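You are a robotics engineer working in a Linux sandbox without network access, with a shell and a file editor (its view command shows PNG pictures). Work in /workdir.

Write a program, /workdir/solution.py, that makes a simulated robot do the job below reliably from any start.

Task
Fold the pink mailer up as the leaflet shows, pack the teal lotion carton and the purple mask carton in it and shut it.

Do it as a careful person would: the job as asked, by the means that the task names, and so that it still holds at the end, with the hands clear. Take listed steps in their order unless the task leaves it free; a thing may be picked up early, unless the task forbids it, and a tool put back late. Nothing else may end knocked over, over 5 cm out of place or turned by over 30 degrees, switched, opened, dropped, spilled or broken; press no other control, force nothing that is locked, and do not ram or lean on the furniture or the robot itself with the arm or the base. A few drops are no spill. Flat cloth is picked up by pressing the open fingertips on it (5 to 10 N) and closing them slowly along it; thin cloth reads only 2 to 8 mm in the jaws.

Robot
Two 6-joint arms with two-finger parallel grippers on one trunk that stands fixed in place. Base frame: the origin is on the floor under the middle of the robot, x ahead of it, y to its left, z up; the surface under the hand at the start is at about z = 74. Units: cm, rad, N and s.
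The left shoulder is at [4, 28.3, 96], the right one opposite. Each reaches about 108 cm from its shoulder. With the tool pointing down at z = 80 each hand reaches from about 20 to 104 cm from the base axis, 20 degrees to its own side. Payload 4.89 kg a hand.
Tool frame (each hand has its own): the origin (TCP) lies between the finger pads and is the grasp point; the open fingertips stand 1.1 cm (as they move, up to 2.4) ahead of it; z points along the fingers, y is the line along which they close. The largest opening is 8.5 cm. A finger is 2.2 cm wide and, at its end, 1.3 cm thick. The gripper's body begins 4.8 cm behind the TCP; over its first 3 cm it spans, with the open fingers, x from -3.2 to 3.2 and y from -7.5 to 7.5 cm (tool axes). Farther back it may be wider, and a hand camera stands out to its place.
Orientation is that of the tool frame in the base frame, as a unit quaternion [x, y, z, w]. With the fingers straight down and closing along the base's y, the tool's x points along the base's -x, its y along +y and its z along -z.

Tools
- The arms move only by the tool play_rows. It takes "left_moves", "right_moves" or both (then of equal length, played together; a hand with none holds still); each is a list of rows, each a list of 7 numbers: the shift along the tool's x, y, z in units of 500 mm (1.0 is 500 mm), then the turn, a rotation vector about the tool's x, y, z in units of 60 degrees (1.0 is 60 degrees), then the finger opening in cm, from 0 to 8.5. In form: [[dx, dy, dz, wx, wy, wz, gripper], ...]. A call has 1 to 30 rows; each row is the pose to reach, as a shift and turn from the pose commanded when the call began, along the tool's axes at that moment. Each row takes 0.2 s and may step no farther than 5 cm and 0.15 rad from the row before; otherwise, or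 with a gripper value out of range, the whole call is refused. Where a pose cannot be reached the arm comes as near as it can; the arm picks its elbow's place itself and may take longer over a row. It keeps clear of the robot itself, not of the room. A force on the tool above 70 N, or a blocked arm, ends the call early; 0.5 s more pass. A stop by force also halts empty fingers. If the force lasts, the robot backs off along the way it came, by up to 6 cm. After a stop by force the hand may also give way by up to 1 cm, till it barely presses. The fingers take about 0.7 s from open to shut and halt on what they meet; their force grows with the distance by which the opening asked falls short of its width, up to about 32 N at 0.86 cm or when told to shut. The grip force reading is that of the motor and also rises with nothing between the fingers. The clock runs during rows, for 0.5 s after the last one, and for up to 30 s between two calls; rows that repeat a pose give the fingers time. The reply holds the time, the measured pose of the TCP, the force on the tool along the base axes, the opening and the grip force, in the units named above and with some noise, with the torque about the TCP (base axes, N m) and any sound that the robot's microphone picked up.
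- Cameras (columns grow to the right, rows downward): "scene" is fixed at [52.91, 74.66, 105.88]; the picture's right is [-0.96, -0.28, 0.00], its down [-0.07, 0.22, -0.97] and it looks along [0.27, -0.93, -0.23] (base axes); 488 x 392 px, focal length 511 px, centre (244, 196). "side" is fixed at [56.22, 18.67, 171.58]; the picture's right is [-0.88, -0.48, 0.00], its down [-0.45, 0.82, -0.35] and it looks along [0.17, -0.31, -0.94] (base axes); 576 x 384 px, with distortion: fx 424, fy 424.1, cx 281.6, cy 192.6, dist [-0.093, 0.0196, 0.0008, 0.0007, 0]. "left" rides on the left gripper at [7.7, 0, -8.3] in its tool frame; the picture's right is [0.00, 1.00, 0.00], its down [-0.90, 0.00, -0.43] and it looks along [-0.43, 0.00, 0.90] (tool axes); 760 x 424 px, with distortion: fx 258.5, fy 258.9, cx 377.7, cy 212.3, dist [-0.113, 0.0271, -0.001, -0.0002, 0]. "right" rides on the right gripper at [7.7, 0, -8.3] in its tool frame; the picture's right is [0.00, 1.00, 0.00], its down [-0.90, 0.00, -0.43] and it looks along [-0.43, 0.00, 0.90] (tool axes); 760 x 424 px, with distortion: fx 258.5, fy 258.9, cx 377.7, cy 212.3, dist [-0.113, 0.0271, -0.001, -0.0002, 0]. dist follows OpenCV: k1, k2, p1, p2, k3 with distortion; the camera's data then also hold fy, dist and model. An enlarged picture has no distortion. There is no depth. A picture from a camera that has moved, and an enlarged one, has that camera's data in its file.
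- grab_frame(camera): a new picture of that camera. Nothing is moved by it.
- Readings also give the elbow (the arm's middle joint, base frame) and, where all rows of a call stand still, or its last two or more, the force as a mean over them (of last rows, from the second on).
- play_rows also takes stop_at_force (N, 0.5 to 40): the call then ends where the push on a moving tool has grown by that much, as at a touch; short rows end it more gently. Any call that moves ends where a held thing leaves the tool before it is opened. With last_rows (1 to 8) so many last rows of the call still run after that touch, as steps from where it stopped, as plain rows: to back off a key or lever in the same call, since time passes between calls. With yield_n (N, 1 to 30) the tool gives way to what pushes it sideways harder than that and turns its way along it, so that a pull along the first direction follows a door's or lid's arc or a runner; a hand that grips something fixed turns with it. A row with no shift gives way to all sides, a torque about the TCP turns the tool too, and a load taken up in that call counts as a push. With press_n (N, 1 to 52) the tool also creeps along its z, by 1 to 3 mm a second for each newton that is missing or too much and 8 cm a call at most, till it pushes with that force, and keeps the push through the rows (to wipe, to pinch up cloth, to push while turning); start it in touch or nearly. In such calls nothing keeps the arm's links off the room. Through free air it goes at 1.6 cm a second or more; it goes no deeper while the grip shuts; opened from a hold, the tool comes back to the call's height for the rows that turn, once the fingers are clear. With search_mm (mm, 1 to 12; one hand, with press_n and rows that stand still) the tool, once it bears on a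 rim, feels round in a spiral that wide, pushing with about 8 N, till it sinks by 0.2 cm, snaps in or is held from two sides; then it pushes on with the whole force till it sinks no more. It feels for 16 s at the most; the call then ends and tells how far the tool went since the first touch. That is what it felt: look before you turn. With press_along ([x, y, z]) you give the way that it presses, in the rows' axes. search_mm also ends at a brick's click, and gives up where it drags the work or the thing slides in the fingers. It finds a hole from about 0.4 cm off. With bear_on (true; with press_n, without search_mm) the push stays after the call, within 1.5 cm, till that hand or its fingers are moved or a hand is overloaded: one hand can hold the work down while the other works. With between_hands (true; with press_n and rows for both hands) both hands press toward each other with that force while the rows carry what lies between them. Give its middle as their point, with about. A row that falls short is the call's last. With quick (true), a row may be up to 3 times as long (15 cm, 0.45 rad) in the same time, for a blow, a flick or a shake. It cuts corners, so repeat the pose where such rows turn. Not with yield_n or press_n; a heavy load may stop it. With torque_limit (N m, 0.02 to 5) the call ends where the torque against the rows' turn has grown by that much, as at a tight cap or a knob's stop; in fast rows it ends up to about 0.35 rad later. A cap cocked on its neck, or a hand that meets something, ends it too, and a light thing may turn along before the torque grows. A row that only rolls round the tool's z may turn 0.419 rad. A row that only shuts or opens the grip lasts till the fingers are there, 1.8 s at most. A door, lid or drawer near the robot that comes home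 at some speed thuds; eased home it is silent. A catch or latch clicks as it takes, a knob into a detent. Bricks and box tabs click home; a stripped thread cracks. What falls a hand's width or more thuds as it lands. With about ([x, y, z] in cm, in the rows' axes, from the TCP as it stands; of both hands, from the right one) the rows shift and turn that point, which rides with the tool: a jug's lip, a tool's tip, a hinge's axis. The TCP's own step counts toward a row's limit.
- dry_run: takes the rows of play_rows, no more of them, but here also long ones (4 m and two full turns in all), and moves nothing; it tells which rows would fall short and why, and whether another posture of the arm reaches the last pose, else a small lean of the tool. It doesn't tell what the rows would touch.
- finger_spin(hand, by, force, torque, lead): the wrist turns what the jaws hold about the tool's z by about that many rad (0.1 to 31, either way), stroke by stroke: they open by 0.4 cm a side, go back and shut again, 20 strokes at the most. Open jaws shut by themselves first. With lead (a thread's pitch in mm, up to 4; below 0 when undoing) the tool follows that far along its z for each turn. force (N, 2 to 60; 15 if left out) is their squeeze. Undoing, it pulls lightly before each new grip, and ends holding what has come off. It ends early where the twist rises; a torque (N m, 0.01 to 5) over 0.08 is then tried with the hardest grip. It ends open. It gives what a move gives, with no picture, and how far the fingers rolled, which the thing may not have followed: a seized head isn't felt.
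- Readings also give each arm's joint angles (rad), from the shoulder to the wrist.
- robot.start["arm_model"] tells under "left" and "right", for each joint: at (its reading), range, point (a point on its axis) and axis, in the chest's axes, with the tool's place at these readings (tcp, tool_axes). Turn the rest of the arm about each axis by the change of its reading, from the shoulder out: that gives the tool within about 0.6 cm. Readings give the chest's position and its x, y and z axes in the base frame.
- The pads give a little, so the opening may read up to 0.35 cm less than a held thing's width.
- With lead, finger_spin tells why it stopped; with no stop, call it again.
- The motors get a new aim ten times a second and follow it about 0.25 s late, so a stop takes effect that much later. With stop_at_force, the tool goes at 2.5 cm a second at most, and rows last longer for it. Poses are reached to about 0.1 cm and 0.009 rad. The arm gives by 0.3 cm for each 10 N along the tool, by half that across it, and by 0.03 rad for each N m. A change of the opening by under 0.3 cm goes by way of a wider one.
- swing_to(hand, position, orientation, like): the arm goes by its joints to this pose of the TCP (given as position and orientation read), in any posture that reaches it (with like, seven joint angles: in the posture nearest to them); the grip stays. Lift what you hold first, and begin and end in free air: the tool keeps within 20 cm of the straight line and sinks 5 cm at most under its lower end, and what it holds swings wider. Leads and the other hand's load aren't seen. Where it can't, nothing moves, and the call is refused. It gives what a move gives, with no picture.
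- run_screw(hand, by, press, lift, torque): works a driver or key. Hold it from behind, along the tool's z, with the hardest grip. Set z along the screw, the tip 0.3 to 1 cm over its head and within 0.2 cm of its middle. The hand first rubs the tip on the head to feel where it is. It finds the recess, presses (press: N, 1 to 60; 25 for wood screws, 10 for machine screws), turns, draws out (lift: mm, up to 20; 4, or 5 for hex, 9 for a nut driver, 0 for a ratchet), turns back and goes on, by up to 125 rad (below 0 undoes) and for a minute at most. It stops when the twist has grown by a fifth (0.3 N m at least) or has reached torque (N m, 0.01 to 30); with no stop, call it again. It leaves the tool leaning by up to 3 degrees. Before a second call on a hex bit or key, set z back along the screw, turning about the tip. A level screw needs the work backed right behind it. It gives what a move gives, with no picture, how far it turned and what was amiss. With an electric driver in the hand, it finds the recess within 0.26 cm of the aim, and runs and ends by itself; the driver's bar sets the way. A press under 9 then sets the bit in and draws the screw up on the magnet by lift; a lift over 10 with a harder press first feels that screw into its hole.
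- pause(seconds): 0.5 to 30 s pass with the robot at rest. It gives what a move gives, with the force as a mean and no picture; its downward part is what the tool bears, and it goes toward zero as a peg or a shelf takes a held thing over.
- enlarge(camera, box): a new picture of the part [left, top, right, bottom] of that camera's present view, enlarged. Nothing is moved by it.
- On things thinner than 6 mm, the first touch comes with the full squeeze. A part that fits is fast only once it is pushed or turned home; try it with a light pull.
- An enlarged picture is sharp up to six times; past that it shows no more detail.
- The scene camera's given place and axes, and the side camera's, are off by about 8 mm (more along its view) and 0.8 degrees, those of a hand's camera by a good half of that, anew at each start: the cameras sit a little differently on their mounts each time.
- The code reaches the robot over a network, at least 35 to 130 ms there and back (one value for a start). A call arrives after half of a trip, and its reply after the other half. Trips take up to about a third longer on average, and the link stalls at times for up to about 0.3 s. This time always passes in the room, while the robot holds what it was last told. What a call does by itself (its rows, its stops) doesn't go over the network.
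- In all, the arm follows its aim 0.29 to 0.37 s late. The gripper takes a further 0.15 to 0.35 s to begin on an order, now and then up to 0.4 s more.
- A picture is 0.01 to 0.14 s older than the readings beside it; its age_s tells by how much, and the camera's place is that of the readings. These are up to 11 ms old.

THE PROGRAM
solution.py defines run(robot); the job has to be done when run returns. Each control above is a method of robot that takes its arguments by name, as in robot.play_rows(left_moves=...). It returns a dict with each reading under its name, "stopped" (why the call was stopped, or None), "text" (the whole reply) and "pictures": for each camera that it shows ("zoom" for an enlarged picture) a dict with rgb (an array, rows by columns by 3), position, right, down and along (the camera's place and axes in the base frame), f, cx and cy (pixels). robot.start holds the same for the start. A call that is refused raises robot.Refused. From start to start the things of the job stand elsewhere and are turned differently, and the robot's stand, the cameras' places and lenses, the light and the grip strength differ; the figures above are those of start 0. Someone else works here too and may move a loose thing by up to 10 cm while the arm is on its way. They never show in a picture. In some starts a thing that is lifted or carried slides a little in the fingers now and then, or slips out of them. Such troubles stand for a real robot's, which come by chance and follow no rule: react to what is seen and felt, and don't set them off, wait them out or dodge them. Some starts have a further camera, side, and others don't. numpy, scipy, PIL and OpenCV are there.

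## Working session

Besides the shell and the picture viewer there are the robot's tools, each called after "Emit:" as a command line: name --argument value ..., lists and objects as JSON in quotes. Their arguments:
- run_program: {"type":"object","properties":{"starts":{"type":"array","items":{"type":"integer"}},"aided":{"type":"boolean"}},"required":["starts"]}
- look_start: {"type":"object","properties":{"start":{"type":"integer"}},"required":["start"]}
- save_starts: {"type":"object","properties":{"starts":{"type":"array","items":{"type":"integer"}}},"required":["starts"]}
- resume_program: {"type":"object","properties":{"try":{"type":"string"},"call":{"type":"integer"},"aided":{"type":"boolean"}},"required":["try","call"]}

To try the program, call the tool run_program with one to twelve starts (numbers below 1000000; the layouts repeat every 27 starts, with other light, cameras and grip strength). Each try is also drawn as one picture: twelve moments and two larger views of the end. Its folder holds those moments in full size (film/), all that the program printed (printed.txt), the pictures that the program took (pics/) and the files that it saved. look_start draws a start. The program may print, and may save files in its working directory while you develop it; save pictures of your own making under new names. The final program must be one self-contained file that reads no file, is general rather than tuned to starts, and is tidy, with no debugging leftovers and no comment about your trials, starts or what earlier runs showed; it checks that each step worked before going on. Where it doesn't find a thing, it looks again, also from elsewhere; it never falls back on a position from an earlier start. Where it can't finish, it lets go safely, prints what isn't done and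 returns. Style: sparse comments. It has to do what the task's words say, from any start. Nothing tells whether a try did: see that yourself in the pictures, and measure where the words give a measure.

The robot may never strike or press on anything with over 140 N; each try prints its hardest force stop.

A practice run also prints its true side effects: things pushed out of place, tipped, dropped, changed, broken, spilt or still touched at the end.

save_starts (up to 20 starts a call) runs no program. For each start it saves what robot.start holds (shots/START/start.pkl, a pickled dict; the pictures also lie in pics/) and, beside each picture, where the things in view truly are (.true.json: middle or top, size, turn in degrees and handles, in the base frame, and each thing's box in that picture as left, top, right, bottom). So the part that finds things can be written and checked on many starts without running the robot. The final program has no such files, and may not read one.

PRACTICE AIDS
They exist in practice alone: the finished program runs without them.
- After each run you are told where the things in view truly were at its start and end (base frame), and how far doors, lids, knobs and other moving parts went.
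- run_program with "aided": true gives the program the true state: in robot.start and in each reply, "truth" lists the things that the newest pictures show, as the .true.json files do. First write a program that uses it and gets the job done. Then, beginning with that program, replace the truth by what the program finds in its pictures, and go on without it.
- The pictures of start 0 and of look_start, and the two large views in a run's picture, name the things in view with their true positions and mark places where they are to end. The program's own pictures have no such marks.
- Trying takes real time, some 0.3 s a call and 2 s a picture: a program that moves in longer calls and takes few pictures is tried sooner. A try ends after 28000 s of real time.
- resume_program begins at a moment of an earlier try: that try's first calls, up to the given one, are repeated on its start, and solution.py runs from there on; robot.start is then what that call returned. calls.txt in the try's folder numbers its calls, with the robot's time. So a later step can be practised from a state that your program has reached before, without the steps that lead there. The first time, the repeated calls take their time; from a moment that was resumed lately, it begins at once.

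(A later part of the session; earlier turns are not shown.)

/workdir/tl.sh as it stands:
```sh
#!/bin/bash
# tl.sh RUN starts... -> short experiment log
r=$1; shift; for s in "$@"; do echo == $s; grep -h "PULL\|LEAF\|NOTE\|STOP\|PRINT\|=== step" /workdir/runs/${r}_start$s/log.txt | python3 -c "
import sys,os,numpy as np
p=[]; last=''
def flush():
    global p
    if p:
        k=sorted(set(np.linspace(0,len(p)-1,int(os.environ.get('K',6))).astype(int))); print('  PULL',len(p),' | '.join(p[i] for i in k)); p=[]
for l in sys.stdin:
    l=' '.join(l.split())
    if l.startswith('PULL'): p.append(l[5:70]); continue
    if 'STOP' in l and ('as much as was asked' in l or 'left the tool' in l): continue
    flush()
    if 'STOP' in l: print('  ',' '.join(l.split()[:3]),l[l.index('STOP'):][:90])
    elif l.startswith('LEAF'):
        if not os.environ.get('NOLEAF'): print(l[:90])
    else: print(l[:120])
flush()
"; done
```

```bash
cd /workdir; K=7 ./tl.sh 060 4 14 18 | grep -v "NOTE draw" | cut -c1-330 | awk '/^==/{n=0} n++<20'
```

```text
== 4
=== step 0 find the things after call 0
LEAF True [0.83] [92.62 -15.94] -88.8 [-5.5 3.2]
=== step 1 fold the back wall up after call 9
   #14 t27 slide:1156 STOP stopped in row 5 (right hand): the force on the tool passed its limit at 70 N (the re
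LEAF True [0.83] [92.63 -16.50] -87.5 [-5.3 4.4]
LEAF True [0.91] [86.14 -15.92] -86.3 [-5.4 5. ]
LEAF True [0.82] [87.69 -16.91] -86.1 [-5.4 5.3]
NOTE held left t 73 [-0.6 -0.1 0.3] skew 20 [ 0.1 33.1 -0.1]
  PULL 7 t5 0.37 A11,1 g0.32 M0.2 B7 | t10 0.73 A20,1 g0.32 M0.2 B14 | t15 1.07 A29,2 g0.34 M0.2 B20 | t20 1.85 A36,3 g0.45 M0.2 B25 | t25 4.18 A23,3 g0.43 M0.6 B16 | t30 4.80 A36,3 g0.80 M0.6 B25 | t35 5.81 A37,3 g1.25 M0.6 B28
PRINT free the blank from the leaflet: the blank and the stand are not both seen
LEAF True [0.92] [85.43 -13.72] -77.8 [-6.1 5.1]
PRINT fold the back wall up: could not free the blank from the leaflet
LEAF True [0.81] [90.57 -15.02] -74.3 [-5.9 5.1]
NOTE held left t 172 [-0.3 -0.3 0.3] skew 27 [ 0.2 33.8 -0.1]
  PULL 6 t5 0.17 A11,2 g0.33 M0.1 B8 | t10 0.58 A20,2 g0.34 M0.2 B14 | t15 0.60 A23,2 g0.34 M0.2 B16 | t20 1.23 A28,3 g0.59 M0.2 B20 | t25 3.45 A15,3 g0.46 M0.3 B11 | t30 5.83 A20,3 g0.46 M0.4 B16
LEAF True [0.73] [87.18 -10.13] -71.7 [-12.2 6. ]
NOTE held left t 218 [1.8 0.3 0.3] skew 36 [-1.9 31.6 -0.1]
  PULL 7 t5 1.68 A6,2 g0.54 M0.2 B3 | t10 2.41 A10,2 g0.55 M0.5 B5 | t15 2.82 A12,3 g0.62 M0.3 B7 | t20 3.64 A10,3 g0.67 M0.5 B6 | t25 4.33 A10,4 g0.75 M0.3 B7 | t30 4.76 A12,5 g0.71 M0.5 B9 | t34 5.09 A13,5 g0.71 M0.4 B10
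PRINT free the blank from the leaflet: the blank and the stand are not both seen
LEAF True [0.82] [86.80 -7.93] -82.6 [-6.9 4.9]
PRINT fold the back wall up: could not free the blank from the leaflet
   #136 t316 fold_wall:1266 STOP stopped in row 21 (left hand): the force on the tool passed its limit at 70 N (the re
== 14
=== step 0 find the things after call 0
LEAF True [0.8] [99.31 12.43] -98.5 [2.3 3.7]
=== step 1 fold the back wall up after call 9
LEAF True [0.96] [97.09 12.12] -98.8 [2.1 4.6]
LEAF True [0.95] [93.62 11.65] -99.0 [2. 5.]
LEAF True [0.77] [95.18 9.01] -99.6 [1.9 5.5]
NOTE held left t 74 [-0.9 -0.3 0.3] skew 16 [ 0.1 32.7 -0.1]
  PULL 6 t5 0.78 A9,1 g0.31 M0.1 B5 | t10 1.14 A12,1 g0.31 M0.6 B9 | t15 1.75 A19,1 g0.31 M0.3 B14 | t20 1.95 A22,1 g0.30 M0.4 B16 | t26 3.96 A16,2 g0.32 M-0.1 B13 | t30 5.35 A25,2 g0.32 M0.4 B20
LEAF True [0.79] [77.19 16.99] -85.7 [2.5 4.4]
NOTE held left t 122 [-0.8 0.9 0.3] skew 25 [ 0.1 34.4 -0.1]
  PULL 7 t5 1.63 A8,1 g0.33 M0.2 B5 | t10 1.90 A12,3 g0.36 M0.2 B8 | t15 2.89 A17,3 g0.42 M0.5 B12 | t20 3.42 A21,2 g0.42 M0.5 B15 | t25 4.00 A21,2 g0.42 M0.4 B15 | t30 4.93 A19,2 g0.65 M0.4 B13 | t35 7.47 A13,3 g0.54 M0.3 B9
PRINT free the blank from the leaflet: the blank and the stand are not both seen
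LEAF True [0.89] [79.54 15.75] -75.8 [-5.8 4.3]
PRINT fold the back wall up: the mailer is not found in the shape expected
PRINT Stopped: the mailer is not found in the shape expected. Not done: fold the back wall up.
== 18
=== step 0 find the things after call 0
LEAF True [0.88] [98.65 -3.22] -87.8 [16.3 2.4]
=== step 1 fold the back wall up after call 9
   #14 t31 slide:1156 STOP stopped in row 25 (right hand): the force on the tool passed its limit at 70 N (the r
LEAF True [0.93] [88.38 -2.11] -84.3 [16.1 2.4]
LEAF True [0.91] [85.66 -1.87] -84.8 [16.7 2.7]
LEAF True [0.83] [88.28 -2.35] -84.8 [16.9 3. ]
NOTE held left t 75 [-1.6 -0.1 0.3] skew 18 [-0.8 35.1 -0.1]
  PULL 25 t5 -0.48 A13,1 g0.34 M0.2 B8 | t25 0.57 A47,0 g0.67 M0.2 B30 | t44 0.99 A49,-1 g0.72 M0.1 B33 | t64 1.26 A50,-2 g0.72 M0.1 B34 | t84 1.47 A50,-1 g0.72 M0.2 B34 | t103 1.72 A50,-2 g0.72 M0.2 B34 | t123 1.87 A49,-2 g0.68 M0.2 B34
LEAF True [0.82] [88.41 -0.84] -88.9 [16.7 2.4]
NOTE held left t 214 [-1.7 0. 0.3] skew 13 [-0.8 35.5 -0.1]
  PULL 25 t5 -0.19 A12,1 g0.33 M0.3 B7 | t25 0.58 A47,-0 g0.68 M0.3 B29 | t44 0.91 A50,-2 g0.70 M0.0 B32 | t64 1.18 A50,-1 g0.70 M0.1 B32 | t84 1.35 A50,-2 g0.70 M0.2 B32 | t103 1.52 A50,-2 g0.70 M0.2 B32 | t123 1.65 A49,-2 g0.68 M0.2 B33
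LEAF True [0.77] [86.98 -1.95] -87.0 [16. 1.5]
NOTE held left t 354 [-1.9 1.1 0.3] skew 12 [-1.5 36.2 -0.1]
  PULL 25 t5 0.76 A11,1 g0.30 M0.2 B7 | t25 0.93 A39,-1 g0.30 M0.3 B25 | t44 1.31 A49,-1 g0.42 M0.2 B32 | t64 1.53 A50,-1 g0.43 M0.2 B33 | t84 1.72 A49,-1 g0.44 M0.2 B33 | t103 1.86 A50,-1 g0.44 M0.2 B34 | t123 1.97 A49,-1 g0.44 M0.2 B34
LEAF True [0.87] [88.11 -1.52] -87.6 [16.7 1.6]
NOTE held left t 492 [-1.6 -0. 0.3] skew 11 [-0.9 36.1 -0.1]
  PULL 25 t5 -0.70 A14,0 g0.34 M0.1 B8 | t25 -0.12 A48,-1 g0.35 M0.2 B31 | t44 0.12 A50,-1 g0.39 M0.2 B34 | t64 0.30 A50,-1 g0.39 M0.3 B34 | t84 0.43 A49,-1 g0.39 M0.2 B34 | t103 0.56 A49,-1 g0.39 M0.2 B34 | t123 0.68 A50,-1 g0.39 M0.2 B34
LEAF True [0.78] [87.20 -2.47] -87.8 [16.7 1.4]
NOTE held left t 632 [-1.9 1.3 0.3] skew 9 [-0.8 36.2 -0.1]
  PULL 25 t5 0.65 A13,0 g0.28 M-0.0 B8 | t25 1.01 A39,0 g0.33 M0.1 B27 | t44 1.55 A50,0 g0.59 M0.2 B36 | t64 1.80 A50,0 g0.59 M0.2 B36 | t84 1.97 A50,0 g0.67 M0.2 B37 | t103 2.09 A50,-0 g0.67 M0.2 B37 | t123 2.19 A49,0 g0.67 M0.3 B37
LEAF True [0.82] [85.57 -2.73] -86.5 [15.6 1.2]
```

```bash
cd /workdir; for s in 4 14 6; do ls runs/060_start$s/film | tr '\n' ' '; echo; grep -n "watch" runs/060_start$s/log.txt | head -4 | cut -c1-200; ls runs/060_start$s/pics | grep png | tr '\n' ' '; echo; done
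```

```text
00_0s.png 01_21s.png 02_45s.png 03_68s.png 04_86s.png 05_112s.png 06_141s.png 07_168s.png 08_196s.png 09_233s.png 10_296s.png 11_333s.png 
44:#39 t73 watch:1034 r[ 75.2 -22.5  92.7] lF[0. 0. 1.]g0.31 rF[ 1. -0.  0.]g8.51 | [70.5, -6.5, 74.2] -16 t1 F=1 B=-1 rfe=1 lo=1 rt=2 lt=14 li=85   
71:#56 t125 watch:1034 r[ 74.1 -22.   93.9] lF[ 1.  1. 15.]g0.32 rF[-1. -0.  0.]g8.54 | [66.4, -2.0, 74.8] -15 t2 ro=-3 lo=-9 lt=-2 li=105   
100:#80 t172 watch:1034 r[ 77.1 -21.5  93. ] lF[1. 1. 6.]g0.31 rF[ 1. -0.  0.]g8.56 | [71.1, -5.9, 74.2] -11 t0 F=1 rfe=1 rt=6 lt=7 li=92   
124:#95 t218 watch:1034 r[ 74.3 -21.   93. ] lF[0. 1. 9.]g0.51 rF[-0. -0.  0.]g8.50 | [66.6, 2.3, 74.6] -18 t1 F=1 rfe=1 rbe=13 ro=-5 lo=-4 li=101   
000_left.png 000_right.png 000_scene.png 000_side.png 002_left.png 003_right.png 006_left.png 007_right.png 010_left.png 011_right.png 021_left.png 022_right.png 033_left.png 034_right.png 037_left.png 038_right.png 051_right.png 075_right.png 081_left.png 082_right.png 087_left.png 088_right.png 090_left.png 091_right.png 104_right.png 124_right.png 142_right.png 148_left.png 149_right.png 151_left.png 152_right.png 154_left.png 155_right.png 157_left.png 158_right.png 164_left.png 165_right.png 169_left.png 175_left.png 176_right.png 
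00_0s.png 01_23s.png 02_41s.png 03_55s.png 04_74s.png 05_99s.png 06_122s.png 07_151s.png 08_180s.png 09_202s.png 10_246s.png 11_280s.png 
44:#39 t74 watch:1034 r[80.3  0.7 93.2] lF[1. 1. 3.]g0.29 rF[1. 1. 0.]g8.51 | [79.1, 14.4, 74.2] 155 t0 lbe=1 lo=1 rt=12 ri=88 lw=1   
68:#54 t122 watch:1034 r[65.3  2.  93.5] lF[0. 1. 1.]g0.29 rF[-0. -0.  0.]g8.52 | [59.3, 21.1, 73.9] 159 t5 F=1 ro=-2 lo=-10 rt=9 ri=96 lw=1   
93:#69 t173 watch:1034 r[66.   1.7 93. ] lF[0. 1. 1.]g0.33 rF[-1. -0.  0.]g8.52 | [59.9, 26.1, 73.7] 152 t9 F=2 lfe=13 ro=-5 rt=8 ri=101 lw=1   
000_left.png 000_right.png 000_scene.png 000_side.png 002_left.png 003_right.png 006_left.png 007_right.png 010_left.png 011_right.png 021_left.png 022_right.png 033_left.png 034_right.png 037_left.png 038_right.png 051_right.png 072_right.png 092_right.png 098_left.png 099_right.png 101_left.png 102_right.png 105_left.png 106_right.png 108_left.png 109_right.png 113_left.png 114_right.png 116_left.png 117_right.png 119_left.png 120_right.png 122_left.png 123_right.png 131_left.png 132_right.png 134_left.png 135_right.png 137_left.png 138_right.png 141_left.png 142_right.png 147_left.png 148_right.png 151_left.png 152_right.png 154_left.png 155_right.png 157_left.png 158_right.png 
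00_0s.png 01_21s.png 02_38s.png 03_61s.png 04_79s.png 05_106s.png 06_122s.png 07_146s.png 08_175s.png 09_209s.png 10_233s.png 11_263s.png 
44:#39 t74 watch:1034 r[ 76.2 -17.7  92.8] lF[0. 0. 1.]g0.26 rF[ 1. -0.  0.]g8.49 | [61.8, -2.6, 74.3] -106 t1 F=99 B=1 rw=1   
70:#55 t122 watch:1034 r[ 75.7 -18.   93.2] lF[2. 1. 5.]g0.32 rF[-0. -1.  0.]g8.49 | [57.4, 2.4, 74.5] -107 t2 F=98 B=-1 rfe=-2 rbe=1 ro=2 lo=3 rw=2   
99:#79 t164 watch:1034 r[ 78.5 -13.   92.8] lF[0. 1. 2.]g0.31 rF[ 1.  0. -0.]g8.47 | [61.0, -5.4, 74.3] -100 t1 F=99 rbe=1   
128:#98 t218 watch:1034 r[83.1  3.2 79.7] lF[1. 1. 2.]g0.31 rF[-0. -0.  1.]g8.49 | [56.2, 10.4, 74.8] -115 t5 F=100 B=-3 T=6 rbe=2 ro=3 lw=10 rw=4   STOP stopped in row 3 (right hand): the held thing 
000_left.png 000_right.png 000_scene.png 000_side.png 002_left.png 003_right.png 006_left.png 007_right.png 010_left.png 011_right.png 021_left.png 022_right.png 032_left.png 033_right.png 036_left.png 037_right.png 050_right.png 072_right.png 078_left.png 079_right.png 084_left.png 085_right.png 088_left.png 089_right.png 101_right.png 126_right.png 132_left.png 133_right.png 137_left.png 138_right.png 140_left.png 141_right.png 144_left.png 145_right.png 147_left.png 148_right.png 
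```

```bash
cd /workdir && ls && wc -l dev/*.py && cat mk.sh
```

```text
__pycache__
c1.py
c2.py
chk.py
ck2.py
clr.py
dev
geo.py
last.sh
lay.py
leaflets.pkl
lg.sh
m.png
m1.png
m1_1.png
m1_2.png
m2.png
mk.sh
mock.py
mont.py
mx.sh
o27.py
ortho.py
pics
reach.py
rel.py
runs
shots
solution.py
st.sh
start0
summ.py
t1.py
t10.py
t11.py
t12.py
t13.py
t14.py
t15.py
t16.py
t17.py
t2.py
t3.py
t4.py
t5.py
t6.py
t7.py
t8.py
t9.py
tb.py
tl.sh
v1.py
vt.py
wl.sh
     6 dev/aid.py
   225 dev/core.py
    74 dev/dbg.py
    27 dev/e1.py
    14 dev/e2.py
    39 dev/e3.py
    17 dev/e4.py
    37 dev/e5.py
    28 dev/e6.py
    41 dev/e7.py
    33 dev/e8.py
    26 dev/e9.py
  1359 dev/fallback_053.py
   993 dev/job.py
   755 dev/job_v44.py
   812 dev/job_v47.py
   818 dev/job_v53.py
   885 dev/job_v54.py
   942 dev/job_v58.py
   958 dev/job_v59.py
    23 dev/kin.py
    76 dev/lib0.py
    12 dev/main.py
    18 dev/p1.py
    14 dev/s1.py
    10 dev/s2.py
   327 dev/see.py
   320 dev/see_v53.py
   311 dev/steps.py
   311 dev/steps_old.py
     6 dev/x1.py
    14 dev/x2.py
    59 dev/x3.py
    56 dev/x4.py
    65 dev/x5.py
    47 dev/x6.py
    61 dev/x7.py
    82 dev/x8.py
    98 dev/x9.py
  9999 total
#!/bin/bash
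# mk.sh FIRST LAST [job.pkl] -> debug build ; mk.sh final
cd /workdir
if [ "$1" = final ]; then cat dev/core.py dev/see.py dev/job.py | grep -v "^ *_log(" > solution.py; else
cat dev/core.py dev/see.py dev/job.py dev/dbg.py > solution.py
python3 - "$@" >> solution.py <<'P'
import sys,zlib
import os; a=sys.argv; print(f'FIRST,LAST,MAXCALLS={a[1]},{a[2]},{os.environ.get("N",900)}')
print('import zlib; RESUME=zlib.decompress(%r)'%zlib.compress(open(a[3],'rb').read()) if len(a)>3 else 'RESUME=None')
P
fi
python3 -m py_compile solution.py
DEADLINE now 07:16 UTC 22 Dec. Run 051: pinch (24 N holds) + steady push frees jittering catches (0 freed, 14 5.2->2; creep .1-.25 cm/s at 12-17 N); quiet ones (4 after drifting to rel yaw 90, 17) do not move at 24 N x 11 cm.
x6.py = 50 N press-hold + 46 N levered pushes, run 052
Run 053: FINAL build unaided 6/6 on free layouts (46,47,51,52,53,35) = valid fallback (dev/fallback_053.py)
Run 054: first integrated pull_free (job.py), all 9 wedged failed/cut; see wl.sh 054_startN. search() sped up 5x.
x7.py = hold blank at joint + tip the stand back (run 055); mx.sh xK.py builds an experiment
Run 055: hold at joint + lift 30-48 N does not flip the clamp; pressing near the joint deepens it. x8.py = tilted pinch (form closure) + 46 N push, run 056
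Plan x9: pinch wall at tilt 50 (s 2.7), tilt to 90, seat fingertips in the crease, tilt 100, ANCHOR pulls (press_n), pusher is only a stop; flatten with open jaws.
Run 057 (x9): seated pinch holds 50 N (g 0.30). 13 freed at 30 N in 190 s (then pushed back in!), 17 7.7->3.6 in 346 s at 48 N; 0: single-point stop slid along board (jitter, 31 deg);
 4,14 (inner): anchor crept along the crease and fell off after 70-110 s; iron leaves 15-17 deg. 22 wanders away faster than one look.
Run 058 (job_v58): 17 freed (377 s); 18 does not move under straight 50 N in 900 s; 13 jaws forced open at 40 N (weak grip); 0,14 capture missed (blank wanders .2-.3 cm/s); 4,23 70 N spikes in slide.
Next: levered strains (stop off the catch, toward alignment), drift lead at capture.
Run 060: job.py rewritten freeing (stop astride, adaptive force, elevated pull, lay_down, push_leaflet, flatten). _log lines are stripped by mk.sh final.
```

```bash
cd /workdir && cat dev/core.py
```

```text
import re

import cv2
import numpy as np
from scipy.spatial.transform import Rotation as Rot

HANDS = ('left', 'right')
HAND = {-1: 'left', 1: 'right'}
UP = np.array([0., 0., 1.])
DOWN = np.diag([-1., 1., -1.])
SHUT, OPEN = 0., 8.5
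CARD = .24


class Trouble(Exception):
    pass


def vec(*v):
    return np.array(v, float)


def unit(v):
    return np.asarray(v, float) / np.linalg.norm(v)


def sin(deg):
    return np.sin(np.radians(deg))


def cos(deg):
    return np.cos(np.radians(deg))


def wrap(deg):
    return (deg + 180) % 360 - 180


def rotv(v):
    return cv2.Rodrigues(np.asarray(v, float))[0]


def rz(deg):
    return rotv([0, 0, np.radians(deg)])


def turn_between(a, b):
    return Rot.from_matrix(a.T @ b).as_rotvec()


def split(R):
    """Tool orientation as a lean vector and a roll from straight down."""
    axis = np.cross(UP, -R[:, 2])
    size = np.linalg.norm(axis)
    lean = axis / size * np.arctan2(size, -R[2, 2]) if size > 1e-9 else np.zeros(3)
    Z = rotv(-lean) @ R @ DOWN
    return np.r_[lean[:2], np.arctan2(Z[1, 0], Z[0, 0])]


def join(a):
    return rotv([a[0], a[1], 0]) @ rotv([0, 0, a[2]]) @ DOWN


def tip_length(grip):
    return np.sqrt(5.7 ** 2 - max(grip / 2 - .68, 0) ** 2) - 3.31


def tip(point, R, grip=SHUT):
    """Pose that puts the middle of the fingertips at the point."""
    return point - R[:, 2] * tip_length(grip), R, grip


def against(point, normal, R, grip=SHUT):
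    """Pose in which the fingertips just touch the face with this outward normal."""
    x, y, z = np.abs(normal @ R)
    return tip(point + normal * (1.1 * x + grip / 2 * y + max(.75 * y, 1.3 * y - .6 * z)), R, grip)


def shifted(pose, by):
    return pose[0] + by, pose[1], pose[2]


def backed(pose, by):
    return shifted(pose, -by * pose[1][:, 2])


def swung(pose, pivot, axis, deg):
    R = rotv(axis * np.radians(deg))
    return pivot + R @ (pose[0] - pivot), R @ pose[1], pose[2]


def as_row(start, pose):
    shift, turn = (pose[0] - start[0]) @ start[1] / 50, turn_between(start[1], pose[1]) / np.radians(60)
    return [float(v) for v in (*shift, *turn, np.clip(pose[2], SHUT, OPEN))]


class Place:
    """Frame on the table: x to the right (mirrored for side -1), y ahead, z up."""

    def __init__(self, origin, yaw=-90., side=1):
        self.origin, self.yaw, self.side = np.asarray(origin, float), yaw, side
        self.axes = rz(yaw) @ np.diag([side, 1., 1.])

    def on(self, side):
        return Place(self.origin, self.yaw, side)

    def at(self, *p):
        return self.origin + self.axes @ vec(*p)

    def dir(self, *v):
        return self.axes @ vec(*v)

    def local(self, p):
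        return (np.asarray(p) - self.origin) @ self.axes

    def tool(self, toward=0., lean=0., roll=0.):
        """Tool leaning toward an azimuth; at roll 0 its camera is on the near side, at 90 toward +x."""
        axis = np.cross(UP, self.dir(cos(toward), sin(toward), 0))
        return rotv(axis * np.radians(lean)) @ rz(self.yaw + 90 + self.side * roll) @ DOWN


class Arms:
    def __init__(self, robot):
        self.robot, self.last = robot, robot.start
        self.aim = {}
        for h in HANDS:
            grip = self.opening(h)
            self.aim[h] = (*self.pose(h), min(grip, OPEN) if grip > .45 else SHUT)

    def pose(self, h):
        return vec(*self.last[h + '_position']), Rot.from_quat(self.last[h + '_orientation']).as_matrix()

    def opening(self, h):
        return self.last[h + '_opening']

    def fingertips(self, h):
        p, R, grip = self.aim[h]
        return p + R[:, 2] * tip_length(grip)

    def force(self, h):
        return vec(*self.last.get(h + '_mean force', self.last[h + '_ft_force']))

    def rows(self, ways, step, turn):
        now = {h: self.aim[h] for h in ways}
        rows = {h: [] for h in ways}
        for k in range(max(map(len, ways.values()))):
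            goal = {h: w[min(k, len(w) - 1)] for h, w in ways.items()}
            ends = {h: (split(now[h][1]), split(goal[h][1])) for h in ways}
            n = max(max(np.linalg.norm(goal[h][0] - now[h][0]) / step, np.linalg.norm(b - a) * 1.15 / turn)
                    for h, (a, b) in ends.items())
            n = max(1, int(np.ceil(n - 1e-6)))
            for h, (a, b) in ends.items():
                (p, _, g), (q, _, e) = now[h], goal[h]
                rows[h] += [(p + (q - p) * t, join(a + (b - a) * t), g + (e - g) * t) for t in np.arange(1, n + 1) / n]
            now = goal
        return rows

    def move(self, ways, step=3.5, turn=.14, settle=0, carrying=False, **options):
        """Play waypoints (position, orientation, opening) per hand; returns why it stopped, if it did."""
        rows = {h: r + r[-1:] * settle for h, r in self.rows(ways, step, turn).items()}
        while any(rows.values()):
            moves = {h + '_moves': [as_row(self.aim[h], pose) for pose in r[:30]] for h, r in rows.items()}
            self.last = reply = self.robot.play_rows(**moves, **options)
            stopped, played = reply['stopped'], max(map(len, moves.values()))
            if stopped:
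                row = re.search(r'row (\d+)', stopped)
                played = min(played, int(row.group(1))) if row else played
            elif any('out of reach' in key for key in reply):
                stopped = 'out of reach'
            for h, r in rows.items():
                goal = r[played - 1]
                self.aim[h] = (*self.pose(h), goal[2]) if stopped or 'press_n' in options else goal
            if stopped and (carrying or 'left the tool' not in stopped):
                return stopped
            if stopped:
                rows = self.rows({h: r[played - 1:] for h, r in rows.items()}, step * 1.01, turn * 1.01)
            else:
                rows = {h: r[played:] for h, r in rows.items()}

    def rest(self, ways, **options):
        """End in free air, where the measured pose is the commanded one; a press leaves the two apart."""
        self.run(ways, settle=2, **options)
        for h in ways:
            self.aim[h] = (*self.pose(h), self.aim[h][2])

    def run(self, ways, **options):
        stopped = self.move(ways, **options)
        if stopped:
            raise Trouble(f'a move was stopped: {stopped}')

    def go(self, h, *way, **options):
        self.run({h: way}, **options)

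    def both(self, left, right, **options):
        self.run({'left': left, 'right': right}, **options)

    def touch(self, h, *way, newtons=3, step=.35):
        return bool(self.move({h: way}, step=step, stop_at_force=newtons))

    def ease(self, h, *way, short=0.):
        """Move slowly through what should be free air, up to this distance from the end."""
        if self.touch(h, *way, newtons=5, step=1) and np.linalg.norm(self.aim[h][0] - way[-1][0]) > short:
            raise Trouble(f'the {h} hand met something unexpected')

    def reaches(self, h, *way):
        rows = self.rows({h: way}, 60, .8)[h]
        try:
            return 'every row is in reach' in self.robot.dry_run(**{h + '_moves': [as_row(self.aim[h], r) for r in rows]})['text']
        except self.robot.Refused:
            return False

    def grip(self, h, opening):
        self.go(h, (*self.aim[h][:2], opening), settle=1)
        return self.opening(h)

    def shift(self, h, by, **options):
        return self.go(h, shifted(self.aim[h], by), **options)

    def wait(self, seconds):
        self.last = self.robot.pause(seconds=seconds)

    def bear(self, h, newtons):
        """Press straight down and keep pressing."""
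        along = [float(v) for v in -UP @ self.aim[h][1]]
        self.go(h, self.aim[h], settle=6, press_n=newtons, press_along=along, bear_on=True)
```

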